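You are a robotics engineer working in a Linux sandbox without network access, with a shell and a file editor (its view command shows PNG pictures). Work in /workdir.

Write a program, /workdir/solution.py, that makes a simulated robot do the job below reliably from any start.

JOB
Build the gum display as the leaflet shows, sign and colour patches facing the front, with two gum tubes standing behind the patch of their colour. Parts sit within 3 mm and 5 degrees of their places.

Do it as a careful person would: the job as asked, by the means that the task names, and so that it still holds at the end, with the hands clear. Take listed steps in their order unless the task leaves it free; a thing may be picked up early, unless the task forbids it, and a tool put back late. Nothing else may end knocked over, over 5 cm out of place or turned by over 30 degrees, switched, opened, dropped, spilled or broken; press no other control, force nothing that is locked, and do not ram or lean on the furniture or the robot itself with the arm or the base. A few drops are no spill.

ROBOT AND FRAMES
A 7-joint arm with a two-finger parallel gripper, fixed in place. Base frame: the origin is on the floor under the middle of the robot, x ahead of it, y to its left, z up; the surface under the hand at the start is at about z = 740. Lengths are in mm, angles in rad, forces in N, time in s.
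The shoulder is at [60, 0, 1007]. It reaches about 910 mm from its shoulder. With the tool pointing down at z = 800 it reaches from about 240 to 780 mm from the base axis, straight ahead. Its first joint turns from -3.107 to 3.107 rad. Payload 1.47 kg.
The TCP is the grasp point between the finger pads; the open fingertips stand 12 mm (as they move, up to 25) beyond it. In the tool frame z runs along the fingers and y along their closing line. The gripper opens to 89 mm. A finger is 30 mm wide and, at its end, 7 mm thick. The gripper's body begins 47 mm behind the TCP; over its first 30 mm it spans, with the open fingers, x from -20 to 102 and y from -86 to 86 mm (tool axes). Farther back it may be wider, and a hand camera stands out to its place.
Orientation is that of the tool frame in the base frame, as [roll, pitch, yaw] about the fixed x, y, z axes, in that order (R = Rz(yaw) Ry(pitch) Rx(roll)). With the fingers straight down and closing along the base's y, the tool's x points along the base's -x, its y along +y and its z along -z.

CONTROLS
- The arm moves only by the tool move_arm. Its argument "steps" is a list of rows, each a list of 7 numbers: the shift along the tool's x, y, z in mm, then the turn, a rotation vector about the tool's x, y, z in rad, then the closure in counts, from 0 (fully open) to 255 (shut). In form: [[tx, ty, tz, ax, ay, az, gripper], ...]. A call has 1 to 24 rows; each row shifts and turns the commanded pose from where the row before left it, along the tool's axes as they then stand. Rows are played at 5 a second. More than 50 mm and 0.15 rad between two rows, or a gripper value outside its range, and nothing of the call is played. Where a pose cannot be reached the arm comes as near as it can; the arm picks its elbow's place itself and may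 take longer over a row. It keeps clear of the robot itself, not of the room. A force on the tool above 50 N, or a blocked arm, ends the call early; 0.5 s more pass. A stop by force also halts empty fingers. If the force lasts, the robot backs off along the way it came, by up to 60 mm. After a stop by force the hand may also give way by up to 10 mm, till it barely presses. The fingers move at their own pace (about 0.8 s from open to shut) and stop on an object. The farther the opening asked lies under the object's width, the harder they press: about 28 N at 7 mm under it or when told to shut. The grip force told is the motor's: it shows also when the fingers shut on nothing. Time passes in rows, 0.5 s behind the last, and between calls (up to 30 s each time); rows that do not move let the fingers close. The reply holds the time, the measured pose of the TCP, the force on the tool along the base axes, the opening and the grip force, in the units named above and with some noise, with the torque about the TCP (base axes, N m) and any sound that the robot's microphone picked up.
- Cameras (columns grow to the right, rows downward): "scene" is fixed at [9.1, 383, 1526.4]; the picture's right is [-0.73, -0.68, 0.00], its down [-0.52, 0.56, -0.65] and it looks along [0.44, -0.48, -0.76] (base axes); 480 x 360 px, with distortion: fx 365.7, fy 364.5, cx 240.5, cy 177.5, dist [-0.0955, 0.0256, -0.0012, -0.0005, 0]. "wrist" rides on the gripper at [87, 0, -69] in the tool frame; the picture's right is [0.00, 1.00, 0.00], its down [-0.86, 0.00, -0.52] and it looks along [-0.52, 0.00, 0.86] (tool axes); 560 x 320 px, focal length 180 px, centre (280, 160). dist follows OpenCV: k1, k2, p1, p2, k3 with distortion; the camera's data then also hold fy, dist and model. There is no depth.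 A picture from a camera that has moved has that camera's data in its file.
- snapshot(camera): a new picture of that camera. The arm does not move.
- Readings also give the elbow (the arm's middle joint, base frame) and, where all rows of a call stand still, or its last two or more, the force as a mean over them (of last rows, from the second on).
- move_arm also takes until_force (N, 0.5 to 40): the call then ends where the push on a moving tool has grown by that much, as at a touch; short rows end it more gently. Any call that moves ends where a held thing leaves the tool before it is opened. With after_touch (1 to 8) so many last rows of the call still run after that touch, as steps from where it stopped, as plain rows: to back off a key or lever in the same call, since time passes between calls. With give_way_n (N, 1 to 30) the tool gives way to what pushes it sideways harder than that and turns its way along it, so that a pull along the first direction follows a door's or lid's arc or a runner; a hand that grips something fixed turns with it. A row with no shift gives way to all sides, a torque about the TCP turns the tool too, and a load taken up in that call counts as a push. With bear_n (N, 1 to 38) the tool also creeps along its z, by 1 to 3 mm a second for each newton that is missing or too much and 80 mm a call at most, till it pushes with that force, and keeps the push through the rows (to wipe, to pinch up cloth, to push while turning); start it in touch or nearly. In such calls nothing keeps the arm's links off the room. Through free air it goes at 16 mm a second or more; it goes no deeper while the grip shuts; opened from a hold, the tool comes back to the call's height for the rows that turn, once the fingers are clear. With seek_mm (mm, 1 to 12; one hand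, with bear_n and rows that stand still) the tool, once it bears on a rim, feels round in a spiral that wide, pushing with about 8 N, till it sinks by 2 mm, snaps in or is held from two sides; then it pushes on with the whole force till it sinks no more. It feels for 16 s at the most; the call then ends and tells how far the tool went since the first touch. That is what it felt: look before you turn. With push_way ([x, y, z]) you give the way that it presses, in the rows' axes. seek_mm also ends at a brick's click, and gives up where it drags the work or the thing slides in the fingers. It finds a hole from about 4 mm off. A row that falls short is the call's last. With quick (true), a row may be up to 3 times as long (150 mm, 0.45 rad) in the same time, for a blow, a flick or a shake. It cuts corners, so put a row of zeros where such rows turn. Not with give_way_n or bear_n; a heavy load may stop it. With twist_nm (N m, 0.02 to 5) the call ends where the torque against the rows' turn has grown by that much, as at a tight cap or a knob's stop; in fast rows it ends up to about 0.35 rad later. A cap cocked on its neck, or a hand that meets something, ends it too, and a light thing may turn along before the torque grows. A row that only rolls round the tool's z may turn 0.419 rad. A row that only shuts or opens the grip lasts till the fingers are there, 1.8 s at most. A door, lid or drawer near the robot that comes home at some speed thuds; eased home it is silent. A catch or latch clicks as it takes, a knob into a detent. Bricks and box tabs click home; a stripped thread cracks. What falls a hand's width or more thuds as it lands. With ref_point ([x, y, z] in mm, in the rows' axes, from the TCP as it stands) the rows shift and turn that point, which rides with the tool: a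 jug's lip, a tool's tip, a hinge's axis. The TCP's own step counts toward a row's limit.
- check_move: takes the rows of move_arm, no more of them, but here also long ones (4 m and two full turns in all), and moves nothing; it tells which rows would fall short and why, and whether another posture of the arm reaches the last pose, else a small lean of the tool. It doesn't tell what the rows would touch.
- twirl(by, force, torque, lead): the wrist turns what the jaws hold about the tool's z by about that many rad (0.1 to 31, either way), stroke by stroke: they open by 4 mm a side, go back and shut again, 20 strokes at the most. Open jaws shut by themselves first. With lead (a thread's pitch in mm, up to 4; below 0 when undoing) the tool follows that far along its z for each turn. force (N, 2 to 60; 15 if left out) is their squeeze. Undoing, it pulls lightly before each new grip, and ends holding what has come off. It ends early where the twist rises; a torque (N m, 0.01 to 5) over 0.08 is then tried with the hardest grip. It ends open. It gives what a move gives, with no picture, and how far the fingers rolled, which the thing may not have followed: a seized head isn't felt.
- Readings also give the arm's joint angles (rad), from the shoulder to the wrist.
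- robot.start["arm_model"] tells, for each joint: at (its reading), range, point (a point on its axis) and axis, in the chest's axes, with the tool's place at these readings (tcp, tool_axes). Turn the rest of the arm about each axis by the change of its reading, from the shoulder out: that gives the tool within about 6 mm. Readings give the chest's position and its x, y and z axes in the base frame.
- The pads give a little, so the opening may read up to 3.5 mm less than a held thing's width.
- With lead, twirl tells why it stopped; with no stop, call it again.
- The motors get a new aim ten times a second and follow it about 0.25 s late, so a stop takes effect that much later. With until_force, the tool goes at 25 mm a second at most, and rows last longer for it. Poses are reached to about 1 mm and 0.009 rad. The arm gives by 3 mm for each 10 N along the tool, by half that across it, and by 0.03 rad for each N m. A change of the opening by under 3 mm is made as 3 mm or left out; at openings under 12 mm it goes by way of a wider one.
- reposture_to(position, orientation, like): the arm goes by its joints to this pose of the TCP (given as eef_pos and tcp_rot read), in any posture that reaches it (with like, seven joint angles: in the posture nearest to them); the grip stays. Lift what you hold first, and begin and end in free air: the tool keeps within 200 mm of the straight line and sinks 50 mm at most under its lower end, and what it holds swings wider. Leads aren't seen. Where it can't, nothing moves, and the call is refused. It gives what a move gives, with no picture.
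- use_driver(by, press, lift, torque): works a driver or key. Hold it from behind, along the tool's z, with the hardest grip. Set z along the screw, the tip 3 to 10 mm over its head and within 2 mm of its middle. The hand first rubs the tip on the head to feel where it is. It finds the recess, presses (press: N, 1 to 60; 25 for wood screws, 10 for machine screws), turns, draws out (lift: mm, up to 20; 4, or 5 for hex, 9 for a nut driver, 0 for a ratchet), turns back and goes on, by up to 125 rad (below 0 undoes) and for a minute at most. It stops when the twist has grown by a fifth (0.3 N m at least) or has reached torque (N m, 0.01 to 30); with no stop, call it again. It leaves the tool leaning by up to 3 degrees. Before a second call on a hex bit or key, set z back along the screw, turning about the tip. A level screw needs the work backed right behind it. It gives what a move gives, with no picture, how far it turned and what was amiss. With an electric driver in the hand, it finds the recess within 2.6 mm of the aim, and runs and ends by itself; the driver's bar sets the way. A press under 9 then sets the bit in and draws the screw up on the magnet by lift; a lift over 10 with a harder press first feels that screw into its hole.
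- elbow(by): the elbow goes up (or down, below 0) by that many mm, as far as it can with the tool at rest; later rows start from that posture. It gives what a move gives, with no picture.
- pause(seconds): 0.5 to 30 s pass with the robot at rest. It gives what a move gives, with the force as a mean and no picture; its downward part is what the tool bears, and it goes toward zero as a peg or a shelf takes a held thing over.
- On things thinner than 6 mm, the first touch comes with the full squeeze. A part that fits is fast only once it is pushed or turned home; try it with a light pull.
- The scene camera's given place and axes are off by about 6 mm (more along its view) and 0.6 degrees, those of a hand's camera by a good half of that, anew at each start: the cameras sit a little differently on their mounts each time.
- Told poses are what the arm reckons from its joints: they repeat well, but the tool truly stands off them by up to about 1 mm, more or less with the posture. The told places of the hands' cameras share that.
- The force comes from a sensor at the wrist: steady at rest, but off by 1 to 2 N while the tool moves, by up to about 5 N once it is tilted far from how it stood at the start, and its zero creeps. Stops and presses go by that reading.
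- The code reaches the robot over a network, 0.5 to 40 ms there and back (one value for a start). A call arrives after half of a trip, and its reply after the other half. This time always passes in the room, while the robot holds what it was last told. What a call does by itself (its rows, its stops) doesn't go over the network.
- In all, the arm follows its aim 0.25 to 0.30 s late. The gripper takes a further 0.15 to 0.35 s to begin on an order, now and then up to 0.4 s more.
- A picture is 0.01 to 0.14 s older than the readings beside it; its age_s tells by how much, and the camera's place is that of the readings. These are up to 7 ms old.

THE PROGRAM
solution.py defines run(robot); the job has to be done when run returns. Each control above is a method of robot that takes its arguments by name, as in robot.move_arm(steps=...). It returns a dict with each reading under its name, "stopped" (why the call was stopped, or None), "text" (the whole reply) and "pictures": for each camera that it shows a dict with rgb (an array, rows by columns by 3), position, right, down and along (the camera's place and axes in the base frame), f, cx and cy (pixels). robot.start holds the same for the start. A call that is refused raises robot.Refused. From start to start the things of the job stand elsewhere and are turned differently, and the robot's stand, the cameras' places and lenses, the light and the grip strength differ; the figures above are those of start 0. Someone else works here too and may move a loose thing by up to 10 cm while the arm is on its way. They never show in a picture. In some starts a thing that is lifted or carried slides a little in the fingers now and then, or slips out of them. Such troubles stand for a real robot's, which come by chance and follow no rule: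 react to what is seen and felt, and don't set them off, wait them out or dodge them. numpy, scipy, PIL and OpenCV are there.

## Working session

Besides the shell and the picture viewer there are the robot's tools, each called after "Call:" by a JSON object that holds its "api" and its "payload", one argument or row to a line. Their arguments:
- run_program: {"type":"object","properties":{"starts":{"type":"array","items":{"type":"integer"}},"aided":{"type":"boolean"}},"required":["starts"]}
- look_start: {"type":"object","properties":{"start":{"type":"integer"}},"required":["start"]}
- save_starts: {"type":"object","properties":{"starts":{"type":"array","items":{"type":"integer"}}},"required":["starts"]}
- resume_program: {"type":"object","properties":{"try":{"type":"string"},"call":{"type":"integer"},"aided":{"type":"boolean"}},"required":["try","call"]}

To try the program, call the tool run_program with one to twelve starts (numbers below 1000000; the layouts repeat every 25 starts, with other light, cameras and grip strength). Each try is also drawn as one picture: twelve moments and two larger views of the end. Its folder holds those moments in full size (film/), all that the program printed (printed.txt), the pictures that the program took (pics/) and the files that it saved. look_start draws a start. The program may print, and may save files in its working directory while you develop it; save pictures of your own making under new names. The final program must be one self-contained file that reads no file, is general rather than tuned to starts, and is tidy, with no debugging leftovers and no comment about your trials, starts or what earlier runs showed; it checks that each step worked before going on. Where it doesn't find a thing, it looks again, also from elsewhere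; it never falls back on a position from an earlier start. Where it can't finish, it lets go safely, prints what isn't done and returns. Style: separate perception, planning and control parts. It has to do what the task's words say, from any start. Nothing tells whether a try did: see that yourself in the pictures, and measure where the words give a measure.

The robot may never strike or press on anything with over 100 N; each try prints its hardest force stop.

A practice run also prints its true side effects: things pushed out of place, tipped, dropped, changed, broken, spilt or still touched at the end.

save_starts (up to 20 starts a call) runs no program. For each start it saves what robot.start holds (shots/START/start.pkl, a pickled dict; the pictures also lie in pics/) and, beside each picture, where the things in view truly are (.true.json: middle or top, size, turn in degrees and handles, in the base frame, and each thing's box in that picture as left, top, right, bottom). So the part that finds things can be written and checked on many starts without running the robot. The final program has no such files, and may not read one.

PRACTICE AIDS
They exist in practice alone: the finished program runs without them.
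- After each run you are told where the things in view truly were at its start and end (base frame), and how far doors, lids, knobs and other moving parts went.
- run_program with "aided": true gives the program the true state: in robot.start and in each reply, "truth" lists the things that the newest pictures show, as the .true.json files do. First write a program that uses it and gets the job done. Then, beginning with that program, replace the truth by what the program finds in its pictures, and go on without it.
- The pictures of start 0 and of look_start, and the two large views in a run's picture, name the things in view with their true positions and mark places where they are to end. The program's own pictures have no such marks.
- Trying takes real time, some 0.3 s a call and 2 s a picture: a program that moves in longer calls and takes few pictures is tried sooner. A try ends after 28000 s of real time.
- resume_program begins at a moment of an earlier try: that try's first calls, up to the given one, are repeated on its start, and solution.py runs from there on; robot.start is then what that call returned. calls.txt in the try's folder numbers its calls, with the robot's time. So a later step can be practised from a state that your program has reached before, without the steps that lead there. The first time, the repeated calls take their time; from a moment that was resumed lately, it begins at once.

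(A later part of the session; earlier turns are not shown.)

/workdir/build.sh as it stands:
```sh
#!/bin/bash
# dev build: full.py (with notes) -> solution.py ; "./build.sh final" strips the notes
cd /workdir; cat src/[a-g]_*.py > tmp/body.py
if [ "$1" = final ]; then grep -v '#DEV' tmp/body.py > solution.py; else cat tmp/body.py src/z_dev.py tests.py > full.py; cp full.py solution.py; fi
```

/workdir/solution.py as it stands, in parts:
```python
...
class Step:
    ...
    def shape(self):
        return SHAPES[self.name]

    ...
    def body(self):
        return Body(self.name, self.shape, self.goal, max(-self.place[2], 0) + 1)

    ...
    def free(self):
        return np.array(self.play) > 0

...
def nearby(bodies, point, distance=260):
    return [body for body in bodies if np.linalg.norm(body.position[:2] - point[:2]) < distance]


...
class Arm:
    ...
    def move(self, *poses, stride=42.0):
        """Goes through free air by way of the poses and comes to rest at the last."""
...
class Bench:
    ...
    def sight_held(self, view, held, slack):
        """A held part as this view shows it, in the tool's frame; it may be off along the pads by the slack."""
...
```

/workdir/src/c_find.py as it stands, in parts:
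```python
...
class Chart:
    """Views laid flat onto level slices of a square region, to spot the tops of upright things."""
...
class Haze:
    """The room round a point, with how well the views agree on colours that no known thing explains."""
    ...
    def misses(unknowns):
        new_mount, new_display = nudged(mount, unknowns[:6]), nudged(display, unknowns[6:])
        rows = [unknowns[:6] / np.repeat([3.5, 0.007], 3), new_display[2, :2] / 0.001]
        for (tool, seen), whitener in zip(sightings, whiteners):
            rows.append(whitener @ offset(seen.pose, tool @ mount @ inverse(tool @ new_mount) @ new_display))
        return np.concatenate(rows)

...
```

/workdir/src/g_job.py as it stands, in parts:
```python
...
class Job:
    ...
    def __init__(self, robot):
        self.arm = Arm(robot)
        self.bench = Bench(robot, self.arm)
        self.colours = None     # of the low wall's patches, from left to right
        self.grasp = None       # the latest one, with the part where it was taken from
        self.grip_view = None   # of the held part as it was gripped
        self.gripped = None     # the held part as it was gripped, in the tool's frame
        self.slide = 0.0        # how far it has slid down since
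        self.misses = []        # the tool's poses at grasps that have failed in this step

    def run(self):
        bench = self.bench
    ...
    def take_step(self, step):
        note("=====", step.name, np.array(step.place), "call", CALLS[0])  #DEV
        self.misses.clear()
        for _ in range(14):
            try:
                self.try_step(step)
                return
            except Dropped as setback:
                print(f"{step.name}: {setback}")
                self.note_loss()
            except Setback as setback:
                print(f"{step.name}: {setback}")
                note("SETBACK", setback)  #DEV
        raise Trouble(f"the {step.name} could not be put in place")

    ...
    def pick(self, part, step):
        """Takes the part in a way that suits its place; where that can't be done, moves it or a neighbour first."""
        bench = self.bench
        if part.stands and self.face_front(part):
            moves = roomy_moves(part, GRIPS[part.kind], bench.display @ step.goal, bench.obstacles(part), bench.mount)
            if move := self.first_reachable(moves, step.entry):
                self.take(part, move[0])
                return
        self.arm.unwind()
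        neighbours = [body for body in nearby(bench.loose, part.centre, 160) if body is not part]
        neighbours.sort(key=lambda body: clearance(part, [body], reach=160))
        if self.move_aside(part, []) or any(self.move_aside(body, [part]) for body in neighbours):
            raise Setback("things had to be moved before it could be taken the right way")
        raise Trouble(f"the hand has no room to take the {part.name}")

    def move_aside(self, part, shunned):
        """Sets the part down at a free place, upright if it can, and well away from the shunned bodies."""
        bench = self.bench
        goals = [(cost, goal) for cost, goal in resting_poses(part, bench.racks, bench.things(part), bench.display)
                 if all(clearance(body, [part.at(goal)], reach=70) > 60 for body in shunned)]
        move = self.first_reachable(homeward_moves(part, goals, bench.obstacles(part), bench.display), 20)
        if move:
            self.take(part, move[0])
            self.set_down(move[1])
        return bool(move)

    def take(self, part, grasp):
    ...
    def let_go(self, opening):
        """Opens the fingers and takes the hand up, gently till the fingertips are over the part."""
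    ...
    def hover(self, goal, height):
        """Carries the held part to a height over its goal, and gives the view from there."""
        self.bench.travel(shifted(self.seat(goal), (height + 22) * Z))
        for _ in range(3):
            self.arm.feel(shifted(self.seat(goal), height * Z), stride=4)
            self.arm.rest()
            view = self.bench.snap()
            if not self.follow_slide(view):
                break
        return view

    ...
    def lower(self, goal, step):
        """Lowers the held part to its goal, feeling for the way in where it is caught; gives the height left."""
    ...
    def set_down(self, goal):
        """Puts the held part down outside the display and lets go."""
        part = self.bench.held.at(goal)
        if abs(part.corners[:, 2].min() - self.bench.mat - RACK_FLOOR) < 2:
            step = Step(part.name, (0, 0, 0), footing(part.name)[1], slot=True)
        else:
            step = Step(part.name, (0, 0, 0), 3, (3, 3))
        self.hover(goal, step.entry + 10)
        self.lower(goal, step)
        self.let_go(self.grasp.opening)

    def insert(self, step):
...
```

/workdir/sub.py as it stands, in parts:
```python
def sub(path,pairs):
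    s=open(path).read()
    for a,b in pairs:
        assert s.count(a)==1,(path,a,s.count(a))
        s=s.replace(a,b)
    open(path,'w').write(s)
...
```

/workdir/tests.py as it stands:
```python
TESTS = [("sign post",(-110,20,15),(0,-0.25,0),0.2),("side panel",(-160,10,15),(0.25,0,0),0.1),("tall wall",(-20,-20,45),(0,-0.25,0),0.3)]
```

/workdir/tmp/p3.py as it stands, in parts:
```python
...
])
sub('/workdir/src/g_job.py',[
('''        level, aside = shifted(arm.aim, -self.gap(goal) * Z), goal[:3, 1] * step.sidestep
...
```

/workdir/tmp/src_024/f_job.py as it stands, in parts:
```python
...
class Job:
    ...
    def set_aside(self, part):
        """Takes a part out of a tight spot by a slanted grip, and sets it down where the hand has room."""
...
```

```bash
cd /workdir && cat src/c_find.py
```

```text
# ======================================================================================
# Perception: finding things
# ======================================================================================

class Chart:
    """Views laid flat onto level slices of a square region, to spot the tops of upright things."""

    def __init__(self, views, centre, radius, cell=2.0):
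        self.views, self.cell, self.ballots = views, cell, {}
        ticks = np.arange(-radius, radius + cell, cell)
        self.ground = np.stack(np.meshgrid(ticks, ticks, indexing="ij"), axis=-1) + centre[:2]

    def slice(self, colour, height):
        """Per cell: the likeness to the colour, and the direction of edges beside that colour.

        The direction is a complex number with twice the angle of the edge's normal."""
        points = np.dstack([self.ground, np.full(self.ground.shape[:2], height)])
        seen, like, edges = 0, 0, 0
        for view in self.views:
            places, inside = view.project(points)
            steepness = unit(view.eye - points)[..., 2]
            weight = inside * pixels(view.open_pixels, places) * ramp(steepness, 0.4, 0.7)
            tones = pixels(view.tones, places)
            slope = cv2.Sobel(tones, -1, 0, 1, scale=1 / 8) + 1j * cv2.Sobel(tones, -1, 1, 0, scale=1 / 8)
            near = pixels(view.likeness(colour), places)
            edge = (slope ** 2).sum(axis=2) / ((np.abs(slope) ** 2).sum(axis=2) + 7 ** 2)
            seen, like = seen + weight, like + weight * near
            edges = edges + weight * edge * cv2.dilate(near, np.ones((5, 5), np.uint8))
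        seen = np.maximum(seen, min(1.5, 0.7 * len(self.views)))
        return like / seen, np.complex64(gaussian_filter(edges / seen, 0.6))

    def votes(self, shape, floor):
        """The places of the shape's top, its yaws, and how well each pair fits the edges."""
        points, normals, probe = shape.crown
        levels, layer = np.unique(np.round((points[:, 2] - probe[2]) / 6) * 6 + probe[2], return_inverse=True)
        likes, edges = zip(*(self.slice(shape.colour, floor + level) for level in levels))
        cells = np.argwhere(likes[np.abs(levels - probe[2]).argmin()] > 0.25)
        border = int(np.linalg.norm(points - probe, axis=1).max() / self.cell) + 2
        edges = np.pad(np.array(edges), ((0, 0), (border, border), (border, border)))
        yaws = np.arange(0, shape.period, min(2 / border, 0.1)) if shape.period else np.zeros(1)
        origins = np.ravel_multi_index((0, *(cells + border).T), edges.shape)[:, None]
        scores = []
        for yaw in yaws:
            steps = np.rint((points - probe) @ turn(Z * yaw).T / self.cell).astype(int)
            strides = (layer * edges.shape[1] + steps[:, 0]) * edges.shape[2] + steps[:, 1]
            directions = np.complex64(np.exp(-2j * (normals + yaw)) / len(points))
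            scores.append((edges.ravel()[origins + strides] @ directions).real)
        return extruded(self.ground[tuple(cells.T)], 2, floor + probe[2]), yaws, np.array(scores)

    def candidates(self, shape, floor, count, taken=()):
        """The likeliest poses of a shape that stands at the floor's height, away from known bodies."""
        if (shape, floor) not in self.ballots:
            self.ballots[shape, floor] = self.votes(shape, floor)
        places, yaws, scores = self.ballots[shape, floor]
        scores, poses = scores.copy(), []
        for body in taken:
            scores[:, body.shape.box.distance(carry(inverse(body.pose), places)) < 8] = 0
        while len(poses) < count and scores.max(initial=0) > 0.06:
            row, column = np.unravel_index(scores.argmax(), scores.shape)
            poses.append(upright(places[column], yaws[row]) @ pose(-shape.crown[2]))
            alike = np.abs(wrapped(yaws - yaws[row])) < 1.6
            scores[np.ix_(alike, np.linalg.norm(places - places[column], axis=1) < 14)] = 0
        return poses

    def find(self, name, mat, known):
        """The best fit of an upright part of that name that isn't known yet, or None."""
        shape, (lift, sunk) = SHAPES[name], footing(name)
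        best, body = 0.42, None
        for guess in self.candidates(shape, mat + lift, 3, known):
            views = sorted(self.views, key=lambda view: np.linalg.norm(view.eye - guess[:3, 3]))[:6]
            trial = Body(name, shape, guess, sunk)
            result = locate(views, trial, known, 4)
            note("   ", name, result.pose[:3, 3], np.degrees(heading(result.pose)), result.support, result.count)  #DEV
            trial = trial.at(result.pose)
            if result.support > best and result.count > 25 and not any(overlap(trial, other) for other in known):
                best, body = result.support, trial
        return body


def overlap(body, other):
    """Whether two bodies claim the same room."""
    inner = carry(body.pose, 0.2 * body.shape.middle + 0.8 * body.shape.skin[::5])
    return (other.shape.hull.distance(carry(inverse(other.pose), inner)) < 3).mean() > 0.1


def locate(views, body, scenery, slack, rise=0.2):
    """Fits an upright body whose place is known to within the slack, and its height to within the rise."""
    span = np.abs(body.shape.bounds[1][:2]).max()
    steps = np.linspace(-slack, slack, 2 * int(slack / 1.2) + 1)
    ranges = {0: steps, 1: steps}
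    if body.shape.period:
        ranges[5] = np.linspace(-1, 1, 11) * min(slack / span, 0.15)
    scale = max(view.focal[0] / np.linalg.norm(view.eye - body.position) for view in views)
    start = search(views, [body], scenery, body.pose, ranges, np.ceil(2 * slack * scale) + 2)
    spread = (slack, slack, rise, 0.002, 0.002, slack / span if body.shape.period else 1e-4)
    return fit(views, [body], scenery, body.pose, spread, start)


class Haze:
    """The room round a point, with how well the views agree on colours that no known thing explains."""

    CELL, RADIUS, HEIGHT = 3.0, 210.0, 180.0

    def __init__(self, views, colours, known, floor_point):
        self.corner = floor_point - (self.RADIUS, self.RADIUS, 3 * self.CELL)
        counts = np.int32(np.array([2 * self.RADIUS, 2 * self.RADIUS, self.HEIGHT]) / self.CELL)
        points = np.moveaxis(np.indices(counts), 0, -1) * self.CELL + self.corner
        parts, sums = [body for body in known if body.shape is not BASE], 0
        for view in views:
            like = ramp(np.max([view.likeness(colour) for colour in colours], axis=0), 0, 0.4 if "black" in colours else 1)
            alike, cover = view.covered([body for body in parts if body.shape.colour in colours], 2), view.covered(parts, 1)
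            if BASE.colour in colours:
                alike = np.maximum(alike, view.covered([body for body in known if body.shape is BASE], 2) - cover)
            say = view.open_pixels * (1 - alike) * np.maximum(1 - cover, like)
            places, inside = view.project(points)
            sums = sums + inside[..., None] * pixels(np.dstack([say * like, say]), places)
        self.density = np.pad(((sums[..., 0] / np.maximum(sums[..., 1], 2)) ** 3)[1:-1, 1:-1, 3:-1],
                              ((1, 1), (1, 1), (3, 1)))
        ground = np.full(counts[:2], floor_point[2])
        for body in known:
            top = body.corners[:, 2].max()
            local = carry(inverse(body.pose), extruded(points[:, :, 0, :2].reshape(-1, 2), 2, body.centre[2]))
            under = body.shape.box.distance(local).reshape(ground.shape) < 25
            ground[under] = np.maximum(ground[under], top)
        self.headroom = points[..., 2] - ground[..., None]

    def scores(self, probes, places, rotations):
        """For each pose, how much denser the haze is at the probes' first half than at their second."""
        cells = (probes @ rotations.as_matrix().transpose(0, 2, 1) + places[:, None] - self.corner) / self.CELL
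        values = map_coordinates(self.density, np.moveaxis(cells, -1, 0), order=1)
        afloat = map_coordinates(self.headroom, (places - self.corner).T / self.CELL, order=0, mode="nearest") > 42
        return values @ np.repeat([2, -2], len(probes) // 2) / len(probes) - afloat

    def candidates(self, shape, count, chains=300):
        """The likeliest poses of the shape, by many random climbs from where the haze is dense."""
        random, cells = np.random.default_rng(0), np.argwhere((self.density > 0.35) & (self.headroom < 42))
        if not len(cells):
            return []
        table = shape.samples
        rows = random.choice(len(table["point"]), 90)
        points, outward = table["point"][rows] - shape.middle, unit(table["face"] + table["other_face"])[rows]
        probes = np.vstack([points - 3 * outward, points + 8 * outward])
        flips = Rotation.from_rotvec(np.pi * np.vstack([np.zeros((12, 3)), np.eye(3), np.eye(3)[shape.size.argmax()] / 2]))
        places = random.choice(cells, 40 * chains) * self.CELL + self.corner
        rotations = Rotation.from_quat(random.normal(size=(len(places), 4)))
        scores = self.scores(probes, places, rotations)
        best = np.argsort(-scores)[:chains]
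        places, rotations, scores = places[best], rotations[best], scores[best]
        for stride in np.geomspace(9, 0.7, 260):
            steps = random.normal(0, stride, (chains, 6)) * (random.random((chains, 6)) < 0.5)
            moves = places + rotations.apply(steps[:, :3])
            turns = rotations * flips[random.integers(len(flips), size=chains)] * Rotation.from_rotvec(steps[:, 3:] / 30)
            trials = self.scores(probes, moves, turns)
            better = trials > scores
            places[better], scores[better] = moves[better], trials[better]
            rotations = Rotation.from_quat(np.where(better[:, None], turns.as_quat(), rotations.as_quat()))
        poses = []
        for index in np.argsort(-scores):
            guess = pose(places[index], rotations[index].as_matrix()) @ pose(-shape.middle)
            if len(poses) < count and scores[index] > 0.1 and not any(same_pose(shape, guess, other) for other in poses):
                poses.append(guess)
                note("    guess", places[index], guess[:3, 2], scores[index])  #DEV
        return poses


def same_pose(shape, frame, other):
    """Whether the shape looks much the same at both poses."""
    alike = np.diag(frame[:3, :3].T @ other[:3, :3])
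    near = np.linalg.norm(carry(frame, shape.middle) - carry(other, shape.middle)) < 12
    return near and alike[2] > 0.95 and (not shape.period or (abs(alike[0]) if shape.period < 4 else alike[0]) > 0.95)


def settle(views, body, known):
    """The fit of a body that may lie in any way near its given pose."""
    spread = (5, 5, 5, 0.12, 0.12, 0.12 if body.shape.period else 1e-4)
    return fit(views, [body], known, body.pose @ pose(body.shape.middle), spread, reaches=(5, 3, 2, 1.5, 1.2))


def find_fallen(views, former, known, floor_point):
    """The part in whatever pose it has come to rest, or None; in doubt, the pose most like its former one."""
    shape, best, part, count = former.shape, 0.0, None, 0
    colours = [shape.colour] + ["teal"] * (former.kind == "sign")
    chart, alike = Chart(views, floor_point, Haze.RADIUS), [body for body in known if body.shape is shape]
    guesses = [former.pose] + Haze(views, colours, known, floor_point).candidates(shape, 10)
    for level in LEVELS[1:]:
        guesses += chart.candidates(shape, floor_point[2] + level - 2, 1, alike)
    for guess in guesses:
        if guess[2, 2] < -0.5 and former.kind in ("tube", "block", "sign"):  # their outlines have no up and down
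            guess = guess @ shape.turned(np.pi * X)
        result = settle(views, Body(former.name, shape, guess), known)
        trial = Body(former.name, shape, result.pose @ pose(-shape.middle))
        rests = trial.corners[:, 2].min() < floor_point[2] + RACK_FLOOR + 3 or clearance(trial, known) < 4
        merit = result.support * result.count * (0.7 + 0.3 * rests + 0.04 * trial.pose[:3, 2] @ former.pose[:3, 2])
        note("    fallen", trial.centre, trial.pose[:3, 2], result.support, result.count, result.expected)  #DEV
        if result.support > 0.5 and result.count > 40 and merit > best and not any(overlap(trial, other) for other in alike):
            best, part, count = merit, trial, result.count
    if part and not shape.period and part.pose[2, 2] < 0.8:
        part.pose = lying_tube(views, part, known)
    if part and (tilt := np.linalg.norm(levelling(part.pose))) < 0.3:
        flat, result = levelled(views, part, known, floor_point[2] + LEVELS)
        note("    tilt", np.degrees(tilt), count, result.count)  #DEV
        if tilt < 0.03 or result.count > 0.93 * count:
            return flat
    return part


def levelled(views, part, known, levels):
    """The part as resting on a face, on one of the levels if it is near one, and the fit of that."""
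    frame = pose(part.centre)
    part = moved([part], frame, pose(part.centre, turn(levelling(part.pose))))[0]
    rise = min(levels - part.corners[:, 2].min(), key=abs)
    note("    rise", rise)  #DEV
    part = part.at(shifted(part.pose, Z * rise * (abs(rise) < 2.5)))
    result = fit(views, [part], known, frame, (2, 2, 0.1, 1e-5, 1e-5, 0.02))
    return moved([part], frame, result.pose)[0], result


def lying_tube(views, tube, known):
    """The tube's pose with its y axis level, and its foot at the end that is printed dark."""
    axis = tube.pose[:3, 2]
    level = unit(np.cross(Z, axis))
    frame = pose(tube.position, np.c_[np.cross(level, axis), level, axis])
    arc = TUBE_RADIUS * np.array([(-np.cos(angle), np.sin(angle)) for angle in np.linspace(-0.9, 0.9, 13)])
    foot, cap = (carry(frame, prism(arc, 2, low, low + 3)) for low in (3, TUBE_HEIGHT - 6))
    contrast = 0.0
    for view in views:
        ends = [pixels(view.tones, view.project(end)[0]).mean(axis=1) for end in (foot, cap)]
        hidden = np.any([view.hides(body, end, 1.0) for body in known + [view.hand] for end in (foot, cap)], axis=0)
        contrast += (ends[1] - ends[0]) @ ~hidden
    note("    tube ends", contrast)  #DEV
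    return frame if contrast > 0 else frame @ tube.shape.turned(np.pi * X)


def calibrate(sightings, mount, display):
    """The hand camera's pose on the tool and the display's pose that best explain the sightings.

    A sighting is a pose of the tool with the fit of the base in a picture taken from there."""
    arm_doubt = np.diag(np.repeat([0.3, 0.001], 3) ** 2)
    whiteners = [np.linalg.inv(np.linalg.cholesky(2 * seen.doubt + arm_doubt)) for _, seen in sightings]

    def misses(unknowns):
        new_mount, new_display = nudged(mount, unknowns[:6]), nudged(display, unknowns[6:])
        rows = [unknowns[:6] / np.repeat([3.5, 0.007], 3), new_display[2, :2] / 0.001]
        for (tool, seen), whitener in zip(sightings, whiteners):
            rows.append(whitener @ offset(seen.pose, tool @ mount @ inverse(tool @ new_mount) @ new_display))
        return np.concatenate(rows)

    best = least_squares(misses, np.zeros(12), loss="soft_l1", f_scale=2, x_scale=np.tile(np.repeat([1, 0.005], 3), 2))
    note("calibration", best.x[:6] * [1, 1, 1, 1e3, 1e3, 1e3], "rms", np.sqrt(np.mean(misses(best.x) ** 2)))  #DEV
    return nudged(mount, best.x[:6]), nudged(display, best.x[6:])


def mat_colour(views, display):
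    """The colour of the mat round the base, by which the other colours are judged."""
    ring = carry(display, [(x, y, -BASE_HEIGHT) for x in (BASE_FRONT - 20, BASE_BACK + 20) for y in range(-100, 101, 5)])
    return np.median(np.vstack([pixels(view.rgb, places)[inside]
                                for view in views for places, inside in [view.project(ring)]]), axis=0)


def face_colours(view, body, scenery, points, colours):
    """How much the given points of a body look like each of the colours, or None if they don't show."""
    points = carry(body.pose, points)
    places, shown = view.project(points)
    for other in scenery + [body, view.hand]:
        shown &= ~view.hides(other, points, -0.2 if other is body else 1.0)
    if shown.mean() < 0.3:
        return None
    return np.array([pixels(view.likeness(colour), places[shown]).mean() for colour in colours])


def read_patches(view, wall, scenery):
    """The colours of the low wall's patches from left to right, if its front shows them all."""
    scores = []
    for lane in LANES:
        patch = [(-THICKNESS / 2, lane + y, PATCH_HEIGHT + z) for y in np.linspace(-13, 13, 9) for z in (-5, -2, 2, 5)]
        scores.append(face_colours(view, wall, scenery, patch, FLAVOURS))
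    if any(score is None for score in scores):
        return None
    note("patches", np.array(scores))  #DEV
    rows, columns = linear_sum_assignment(np.array(scores), maximize=True)
    if np.sort(np.array(scores)[rows, columns])[1] < 0.15:
        return None
    return [FLAVOURS[column] for column in columns]


def read_print(view, sign, scenery):
    """Whether the sign's print is "upright" or "inverted" by where its zigzag border is; None on its back."""
    middle, top = (face_colours(view, sign, scenery, [(-1.5, y, z) for y in range(-95, 96, 3) for z in band], ["teal"])
                   for band in ((22, 30, 42, 50), (62, 64, 66)))
    note("sign green", middle, top)  #DEV
    if middle is None or top is None or middle[0] < 0.2:
        return None
    return "upright" if top[0] > 0.6 * middle[0] else "inverted"


def slide_between(before, after, held):
    """How far a held body has slid down in the fingers from one view to the other, by the look of its top."""
    shape, across = held.shape, unit(held.pose[1, :3] * (1, 1, 0))
    if shape.period:
        across = across.round()
    along = np.cross(Z, across)
    ticks = np.arange(-1, 1, 0.005) * ((shape.hull.corners @ along).max() + 6)
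    sides = np.linspace(-1, 1, 11) * min((shape.hull.corners @ across).max() + 1.5, 6)
    grid = ticks[:, None, None] * along + sides[:, None] * across
    grid[..., 2] = shape.top(grid.reshape(-1, 3)).reshape(grid.shape[:2])
    slides = np.r_[0, np.arange(-5, 30, 0.25)]
    places, shown = before.project(carry(before.hand.pose @ held.pose, grid) - slides[:, None, None, None] * Z)
    shown = (shown & shown[0]).all(axis=2)

    def features(view, spots):
        tones = pixels(view.tones, spots)[..., 3:8, :].mean(axis=-2)
        step = ticks[1] - ticks[0]
        slope = np.linalg.norm(gaussian_filter1d(tones, 0.6 / step, axis=1, order=1), axis=-1) / step
        slope = slope / (slope + 8)
        return shown * (slope - gaussian_filter1d(slope, 4 / step, axis=1)), pixels(view.likeness(shape.colour), spots)

    (old, old_colour), (new, new_colour) = features(before, places[:1]), features(after, places)
    match = (old * new).sum(axis=1) / np.sqrt((old ** 2).sum(axis=1) * (new ** 2).sum(axis=1) + 1e-6)
    change = (shown * ((new_colour - old_colour) ** 2).mean(axis=2)).sum(axis=1) / (shown.sum(axis=1) + 1)
    matt = shape.colour in HUES and held.kind != "tube"  # glare can wash out the colour of a tube's lid
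    merit = match - 5 * change * matt - 0.003 * np.abs(slides) - 0.2 * (np.abs(slides) > 1)
    note("   slide", slides[merit.argmax()], match[merit.argmax()], merit.max() - merit[0])  #DEV
    return max(slides[merit.argmax()], 0.0)
```

```bash
cd /workdir && cat src/b_edges.py; cat rs.py
```

```text
# ======================================================================================
# Perception: pictures, and fitting known shapes to their edges
# ======================================================================================

HUES = {  # middle and half width of the hue in degrees, least saturation
    "red": (2, 17, 0.42), "orange": (38, 17, 0.62), "yellow": (48, 15, 0.5),
    "teal": (162, 30, 0.35), "blue": (221, 24, 0.3), "purple": (298, 28, 0.3),
}


def ramp(value, zero, one):
    return np.clip((value - zero) / (one - zero), 0, 1)


def likeness(rgb, colour, grey):
    """How much each pixel looks like the colour, from 0 to 1; grey is the mat's colour."""
    balanced = np.float32(rgb * (grey.mean() / grey))
    hue, saturation, value = cv2.split(cv2.cvtColor(balanced, cv2.COLOR_RGB2HSV))
    if colour in HUES:
        middle, width, least = HUES[colour]
        apart = np.abs((hue - middle + 180) % 360 - 180)
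        return ramp(apart, width, 0.6 * width) * ramp(saturation, 0.65 * least, least)
    brightness = np.log(np.maximum(value, 1) / grey.mean())
    if colour == "black":
        return ramp(brightness, -0.2, -1.0) * ramp(saturation, 0.6, 0.4)
    return ramp(brightness, -0.2, 0.35) * ramp(saturation, 0.35, 0.22)


def pixels(image, places):
    """The image's values at places between its pixels."""
    places = np.float32(places)
    grid = places.reshape(len(places), -1, 2)
    values = cv2.remap(image, grid[..., 0], grid[..., 1], cv2.INTER_LINEAR, borderMode=cv2.BORDER_REPLICATE)
    return values.reshape(places.shape[:-1] + image.shape[2:])


def told_place(picture):
    axes = np.array([picture["right"], picture["down"], picture["along"]], float).T
    return pose(picture["position"], Rotation.from_matrix(axes).as_matrix())


class View:
    """A picture with its camera's pose (x right, y down, z along) and the hand that shows in it."""

    LIP = 44  # rows of the hand camera's picture that its housing may cover

    def __init__(self, picture, place, hand_body=None, grey=None):
        self.rgb = np.float32(picture["rgb"])
        self.focal = np.array([picture["f"], picture.get("fy", picture["f"])])
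        self.centre = np.array([picture["cx"], picture["cy"]]) - 0.5
        self.lens = picture.get("dist")
        self.place = place
        self.hand = hand_body
        self.grey = np.median(self.rgb.reshape(-1, 3), axis=0) if grey is None else grey
        self.maps = {}

    @property
    def eye(self):
        return self.place[:3, 3]

    @cached_property
    def tones(self):
        """The picture on a scale on which dark and bright edges have a like contrast."""
        return 16 * np.sqrt(self.rgb + 8)

    def likeness(self, colour):
        if colour not in self.maps:
            self.maps[colour] = likeness(cv2.GaussianBlur(self.rgb, (0, 0), 0.6), colour, self.grey)
        return self.maps[colour]

    def project(self, points):
        """The pixels of points, and whether they lie in the picture."""
        local = carry(inverse(self.place), points)
        flat = local[..., :2] / np.maximum(local[..., 2:], 1.0)
        spread = (flat ** 2).sum(axis=-1, keepdims=True)
        inside = local[..., 2] > 10
        if self.lens is not None:
            k1, k2, p1, p2, k3 = self.lens
            inside &= spread[..., 0] < 1.2 * ((self.centre / self.focal) ** 2).sum() + 0.2
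            flat = (flat * (1 + spread * (k1 + spread * (k2 + spread * k3)) + 2 * flat @ [[p2], [p1]])
                    + spread * [p2, p1])
        places = flat * self.focal + self.centre
        size = np.array(self.rgb.shape[1::-1]) - (0, self.LIP if self.hand else 0)
        return places, inside & ((places > 2) & (places < size - 3)).all(axis=-1)

    def pull(self, points, normals):
        """How many pixels each point moves along its normal for a mm along x, y and z."""
        local = carry(inverse(self.place), points)
        flat = normals * self.focal / local[:, 2:]
        return np.c_[flat, -(flat * local[:, :2]).sum(axis=1) / local[:, 2]] @ self.place[:3, :3].T

    def hides(self, body, points, grow):
        """Which of the points the body covers."""
        back = inverse(body.pose)
        eye, local = carry(back, self.eye), carry(back, points)
        near = np.flatnonzero(body.shape.box.blocks(eye, local, grow))
        hidden = np.zeros(len(points), bool)
        for solid in body.shape.solids:
            if len(near) and solid.distance(eye[None])[0] > 3 + grow or grow < 0:
                hidden[near] |= solid.blocks(eye, local[near], grow)
        return hidden

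    def covered(self, bodies, margin):
        """1 where the picture shows one of the bodies or lies within that many pixels of one."""
        mask = np.zeros(self.rgb.shape[:2], np.float32)
        for body in bodies:
            for solid in body.shape.solids:
                corners = carry(body.pose, solid.corners)
                if ((corners - self.eye) @ self.place[:3, 2]).min() > 10:
                    outline = np.int32(np.clip(self.project(corners)[0], -3000, 3000))
                    cv2.fillConvexPoly(mask, cv2.convexHull(outline), 1)
        return cv2.dilate(mask, np.ones((2 * margin + 1,) * 2, np.uint8))

    @cached_property
    def open_pixels(self):
        """1 where the picture shows something else than the hand."""
        return 1 - self.covered([self.hand] * bool(self.hand), 6)


class Traces:
    """Points on the edges of a body that a view should show, with the picture across each."""

    STEP = 0.25

    def __init__(self, view, body, scenery, reach, spacing=3.5):
        self.view = view
        table = body.shape.samples
        sight = carry(inverse(body.pose), view.eye) - table["point"]
        shown = [(table[face] * sight).sum(axis=1) > 0 for face in ("face", "other_face")]
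        profile = shown[0] != shown[1]
        rows = np.flatnonzero((profile | shown[0] & ~table["round"]) & (table["point"][:, 2] > body.sunk))
        points = carry(body.pose, table["point"][rows])
        places, inside = view.project(points)
        inside[inside] = ~view.hides(body, points[inside], -0.05)
        for other in scenery + [view.hand] * bool(view.hand):
            inside[inside] = ~view.hides(other, points[inside], 1.2)
        rows, points, places = rows[inside], points[inside], places[inside]

        axes = body.pose[:3, :3]
        run = (view.project(points + 0.1 * table["tangent"][rows] @ axes.T)[0] - places) * 10
        scale = np.linalg.norm(run, axis=1)
        normals = unit(np.c_[-run[:, 1], run[:, 0]])
        outward = (table["face"][rows] + table["other_face"][rows]) @ axes.T
        normals[(view.pull(points, normals) * outward).sum(axis=1) < 0] *= -1
        stride = np.maximum(np.round(spacing / (Shape.SPACING * scale + 1e-3)), 1)
        keep = (table["rank"][rows] % stride == 0) & (table["margin"][rows] * scale > 1.6)
        self.crowded = self._crowded(places, normals, table["edge"][rows])[keep]
        self.points, self.places, self.normals = points[keep], places[keep], normals[keep]
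        self.profile = profile[rows][keep]
        self.trust = self._trust(self.normals, table["edge"][rows][keep])
        self.steps = np.arange(-reach - 2, reach + 2.01, self.STEP)
        self.strength = self._strength(body.shape.colour) if len(self) else np.zeros((0, len(self.steps)))

    def __len__(self):
        return len(self.points)

    @staticmethod
    def _crowded(places, normals, edges):
        """Points with another edge so close beside them that the two blur into one."""
        crowded = np.zeros(len(places), bool)
        first, second = cKDTree(places).query_pairs(3.5, output_type="ndarray").T
        apart = np.abs(((places[first] - places[second]) * normals[first]).sum(axis=1))
        parallel = np.abs((normals[first] * normals[second]).sum(axis=1)) > 0.9
        close = (edges[first] != edges[second]) & parallel & (apart > 0.45) & (apart < 2.2)
        crowded[first[close]] = crowded[second[close]] = True
        return crowded

    @staticmethod
    def _trust(normals, edges):
        """A weight for each point: the points of one straight stretch share their errors."""
        stretch = 16 * edges + np.rint(np.arctan2(normals[:, 1], normals[:, 0]) * 4 / np.pi) % 8
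        _, member, size = np.unique(stretch, return_inverse=True, return_counts=True)
        return 1 / (1 + size[member] / 6)

    def _strength(self, colour):
        """The contrast at each step along the normals, where the body's colour lies inside."""
        line = self.places[:, None] + self.steps[:, None] * self.normals[:, None]
        beside = np.c_[-self.normals[:, 1], self.normals[:, 0]][:, None]
        tones = np.mean([pixels(self.view.tones, line + k * beside) for k in (-1, 0, 1)], axis=0)
        slope = gaussian_filter1d(tones, 0.6 / self.STEP, axis=1, order=1) / self.STEP
        strength = np.linalg.norm(slope, axis=2)
        if colour in HUES:
            inner = pixels(self.view.likeness(colour), line - 1.5 * self.normals[:, None])
            strength *= gaussian_filter1d(ramp(inner, 0.0, 0.3), 1.5 / self.STEP, axis=1) > 0.25
        return strength

    def peaks(self, reach, about=0.0):
        """For each point the step to the best edge within reach of about, and whether there is one."""
        middle = self.strength[:, 1:-1]
        summit = (middle >= self.strength[:, :-2]) & (middle > self.strength[:, 2:]) & (middle > 4.5)
        summit &= (self.strength[:, :-2] > 0) & (self.strength[:, 2:] > 0)
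        steps = self.steps[1:-1] - np.reshape(about, (-1, 1))
        merit = np.where(summit & (np.abs(steps) <= reach), middle * np.exp(-(steps / reach) ** 2), 0)
        best, row = merit.argmax(axis=1) + 1, np.arange(len(self))
        left, top, right = (self.strength[row, best + k] for k in (-1, 0, 1))
        fine = (left - right) / (2 * np.minimum(left - 2 * top + right, -1e-6))
        return self.steps[best] + self.STEP * np.clip(fine, -1, 1), merit.max(axis=1, initial=0) > 0

    def slopes(self, frame):
        """How far each point moves across its edge for a twist of the frame that carries it."""
        pull = self.view.pull(self.points, self.normals)
        return np.c_[pull @ frame[:3, :3], np.cross(self.points - frame[:3, 3], pull) @ frame[:3, :3]]


def robust_step(slopes, misses, trust, drift, spread, scale):
    """The least-squares step for edge misses with outliers, and for a prior on each unknown."""
    step = np.zeros(len(spread))
    for width in scale * np.array([4, 2, 1.5, 1, 1, 1]):
        weights = trust / (1 + ((misses - slopes @ step) / width) ** 2) ** 2 / 0.35 ** 2
        normal = slopes.T @ (slopes * weights[:, None]) + np.diag(1 / spread ** 2)
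        step = np.linalg.solve(normal, slopes.T @ (weights * misses) - drift / spread ** 2)
    return step, np.linalg.inv(normal)


@dataclass
class Fit:
    pose: np.ndarray
    support: float      # the share of edge points found, with weight on those that run crosswise
    count: int          # how many edge points were found
    expected: int       # how many should have shown
    doubt: np.ndarray   # the covariance of the pose, as a twist along its own axes


def trace_all(views, bodies, scenery, reach, spacing=3.5):
    traces = [Traces(view, body, [other for other in bodies if other is not body] + scenery, reach, spacing)
              for view in views for body in bodies]
    return [trace for trace in traces if len(trace)]


def search(views, bodies, scenery, frame, ranges, reach):
    """The frame at which the bodies' edges gather most contrast, out of a grid of twists.

    ranges maps an axis of the twist to the values to try on it."""
    traces = trace_all(views, bodies, scenery, reach, spacing=6)
    if not traces:
        return frame
    grid = np.stack(np.meshgrid(*ranges.values(), indexing="ij"), axis=-1).reshape(-1, len(ranges))
    score = np.zeros(len(grid))
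    for trace in traces:
        strength = gaussian_filter1d(trace.strength / (trace.strength + 10), 0.6 / Traces.STEP, axis=1)
        strength[:, [0, -1]] = np.median(strength)
        places = (trace.slopes(frame)[:, list(ranges)] @ grid.T - trace.steps[0]) / Traces.STEP
        columns = np.clip(np.rint(places).astype(int), 0, len(trace.steps) - 1)
        score += np.take_along_axis(strength, columns, axis=1).sum(axis=0)
    twist = np.zeros(6)
    twist[list(ranges)] = grid[score.argmax()]
    return nudged(frame, twist)


def fit(views, bodies, scenery, frame, spread, start=None, reaches=(2.5, 1.5, 1.2)):
    """Moves bodies that are fixed to a frame till their edges lie on those in the views.

    spread tells how far the frame is expected to lie from where it is given. Blur makes
    outlines look a little wider or narrower than they are; that swell is a seventh unknown."""
    spread, current = np.asarray(spread, float), frame if start is None else start
    for reach in reaches:
        traces = trace_all(views, moved(bodies, frame, current), scenery, reach)
        if not traces:
            return Fit(current, 0.0, 0, 0, np.diag(spread ** 2))
        misses, found = (np.concatenate(column) for column in zip(*(t.peaks(reach) for t in traces)))
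        slopes = np.vstack([np.c_[trace.slopes(current), trace.profile] for trace in traces])
        trust = np.concatenate([trace.trust for trace in traces])
        clear = ~np.concatenate([trace.crowded for trace in traces])
        use = found & clear
        step, doubt = robust_step(slopes[use], misses[use], trust[use], np.r_[offset(frame, current), 0],
                                  np.r_[spread, 0.4], reach / 2.5)
        current = nudged(current, step[:6])
        good = use & (np.abs(misses - slopes @ step) < 0.85)
        says = (unit(slopes[:, :3]) ** 2)[:, :2]
        says = np.c_[says > 2 * says[:, ::-1], np.ones(len(says))]
        shares = (good @ says + 1) / (clear @ says + 2)
        count, expected, support = int(good.sum()), int(clear.sum()), float(shares[2] + shares.min()) / 2
        SHARES[:] = shares  #DEV
    return Fit(current, support, count, expected, doubt[:6, :6])
import sys,re,glob
for r in sys.argv[1:]:
    L=open(r+'/log.txt').read().split('\n'); print('##',r, open(r+'/printed.txt').read().strip().replace('\n',' | ')[:500])
    out=[]
    num=lambda l:[float(x) for x in re.findall(r'-?\d+\.?\d*(?:e-?\d+)?',l)]
    for l in L:
        s=l.strip()
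        if s.startswith('====='): out.append('\n '+s[6:s.index('[')].replace(' gum tube','').replace('lane ','').replace('side ','').strip()+'@'+s.split()[-1])
        elif not out: continue
        elif s.startswith('slide') and num(s)[0]>1.4: out.append('SLID%.1f'%num(s)[0])
        elif s.startswith('gap') and abs(num(s)[0])>2: out.append('g%.1f'%num(s)[0])
        elif s.startswith('SEEK'): q=num(s); out.append('SEEK%.1f(%.1f,%.1f)'%(q[0],q[4],q[5]))
        elif s.startswith('PROBE'): q=num(s); out.append('PR%.1f:%.1f'%(q[0],q[1]))
        elif s.startswith('placed'):
            q=num(s)
            if q[6]<.62 or max(abs(q[0]),abs(q[1]))>1: out.append('p(%.1f,%.1f)%.2f'%(q[0],q[1],q[6]))
        elif s.startswith('display') and (num(s)[4]<.7 or max(map(abs,num(s)[:2]))>2): q=num(s); out.append('D(%.1f,%.1f,%.0f)%.2f'%(q[0],q[1],q[3],q[4]))
        elif s.startswith('found'): q=num(s); out.append('F(%.0f,%.0f,%.0f|%.0f,%.0f,%.0f)'%tuple(q[:6]))
        elif s.startswith(('PRESS','SET RIGHT','DROPPED','gone','SOUND','SETBACK')): out.append(re.sub(r'\s+',' ',s)[:60])
    print(' '.join(out).replace('\n ',' |'))
```

```bash
cd /workdir && python3 - <<'E'
import glob,re,collections,numpy as np
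D=collections.defaultdict(list)
for r in sorted(glob.glob('runs/02[89]_*')+glob.glob('runs/03*')):
    try: L=open(r+'/log.txt').read().split('\n')
    except: continue
    name=None;prev=''
    for l in L:
        s=l.strip()
        if s.startswith('====='): name=s[6:s.index('[')].strip().split()[-1]
        if s.startswith('closed'): prev='c'
        if s.startswith('held') and prev=='c':
            q=[float(x) for x in re.findall(r'-?\d+\.?\d*(?:e-?\d+)?',s)]
            D[name].append((q[6],q[7],r[5:])); prev=''
for k,v in D.items():
    v.sort(); print(k,len(v),v[:6])
E
```

```text
panel 30 [(0.58, 51.0, '028_start16'), (0.61, 62.0, '028_start16'), (0.69, 73.0, '028_start23'), (0.7, 63.0, '030_start3'), (0.7, 71.0, '028_start4'), (0.7, 73.0, '028_start4')]
block 10 [(0.68, 116.0, '030_start19'), (0.75, 119.0, '030_start18'), (0.76, 130.0, '028_start16'), (0.78, 136.0, '030_start7'), (0.81, 122.0, '028_start4'), (0.81, 151.0, '028_start16')]
wall 33 [(0.47, 53.0, '028_start16'), (0.58, 73.0, '028_start16'), (0.6, 73.0, '028_start16'), (0.66, 47.0, '035_start6'), (0.72, 108.0, '030_start3'), (0.73, 95.0, '035_start6')]
divider 28 [(0.53, 16.0, '030_start19'), (0.54, 29.0, '028_start16'), (0.79, 34.0, '028_start16'), (0.8, 29.0, '030_start3'), (0.8, 36.0, '028_start4'), (0.8, 80.0, '028_start4')]
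post 36 [(0.36, 51.0, '035_start0'), (0.41, 39.0, '030_start18'), (0.44, 33.0, '035_start0'), (0.48, 28.0, '030_start19'), (0.49, 34.0, '030_start19'), (0.59, 27.0, '028_start16')]
sign 8 [(0.63, 45.0, '028_start16'), (0.65, 76.0, '030_start19'), (0.82, 72.0, '028_start23'), (0.83, 65.0, '030_start18'), (0.83, 67.0, '030_start3'), (0.83, 69.0, '028_start3')]
tube 63 [(0.41, 20.0, '028_start16'), (0.5, 24.0, '028_start16'), (0.59, 30.0, '028_start23'), (0.6, 26.0, '030_start7'), (0.61, 28.0, '028_start16'), (0.61, 35.0, '030_start19')]
```

```bash
cd /workdir && cat sub.py && python3 - <<'E'
from sub import *
sub('src/c_find.py',[
("""    chart, alike = Chart(views, floor_point, Haze.RADIUS), [body for body in known if body.shape is shape]
""","""    alike = [body for body in known if body.kind == former.kind and body.shape.colour == shape.colour]
    chart = Chart(views, floor_point, Haze.RADIUS)
""")])
sub('src/g_job.py',[
("""        self.misses = []        # the tool's poses at grasps that have failed in this step
""","""        self.misses = []        # the tool's poses at grasps that have failed in this step
        self.set_aside = []     # the places to which things were moved out of the way in this step
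"""),
("""        self.misses.clear()
        for _ in range(14):""","""        self.misses, self.set_aside = [], []
        for _ in range(14):"""),
("""        neighbours = [body for body in nearby(bench.loose, part.centre, 160) if body is not part]
""","""        neighbours = [body for body in nearby(bench.loose, part.centre, 160)
                      if body is not part and not any(nearby([body], place, 15) for place in self.set_aside)]
"""),
("""            self.set_down(move[1])
        return bool(move)""","""            self.set_down(move[1])
            self.set_aside.append(move[1][:3, 3])
        return bool(move)"""),
("""        self.hover(goal, step.entry + 10)
        self.lower(goal, step)
        self.let_go(self.grasp.opening)
""","""        for _ in range(3):
            view = self.hover(goal, step.entry + 10)
            self.bench.held = self.bench.sight_held(view, self.bench.held, 0.01 if self.slide else 0.2)
            if self.lower(goal, step) < step.shortfall or step.free.all():
                break
        self.let_go(self.grasp.opening)
""")])
E
echo 'TESTS = []' > tests.py; ./build.sh; python3 -c "import ast;ast.parse(open('/workdir/solution.py').read())"; cat t_f.py
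```

```text
def sub(path,pairs):
    s=open(path).read()
    for a,b in pairs:
        assert s.count(a)==1,(path,a,s.count(a))
        s=s.replace(a,b)
    open(path,'w').write(s)
def between(path,start,end,new):
    s=open(path).read()
    assert s.count(start)==1,(start,s.count(start))
    i=s.index(start); j=s.index(end,i+1) if end else len(s)
    open(path,'w').write(s[:i]+new+s[j:])
from kv import *
import sys
def final(r):
    K=kept(r); T={}
    last=sorted(K)[-1]; D=K[last]['display']; inv=inverse(D)
    steps=building_steps()+stocking_steps(FLAVOURS)
    got={}
    for n in sorted(K)[-6:]:
        for x in K[n]['truth'] or []:
            for i,s in enumerate(steps):
                g=np.array(s.place)+np.mean(s.shape.bounds,0)
                e=carry(inv,x['centre'])-g
                if x['name']==s.name and np.linalg.norm(e)<15: got[i]=(e,x['tilt'])
    ref=np.mean([got[i][0] for i in got if i<9],0)
    print(r[5:],'ref',ref,' '.join('%s(%.1f,%.1f,%.1f)%s'%(steps[i].name.split()[-1][:3],*(got[i][0]-ref),'t%d'%got[i][1] if got[i][1] else '') for i in sorted(got) if i>=11 or np.abs(got[i][0]-ref).max()>1.2))
for r in sys.argv[1:]: final(r)
```

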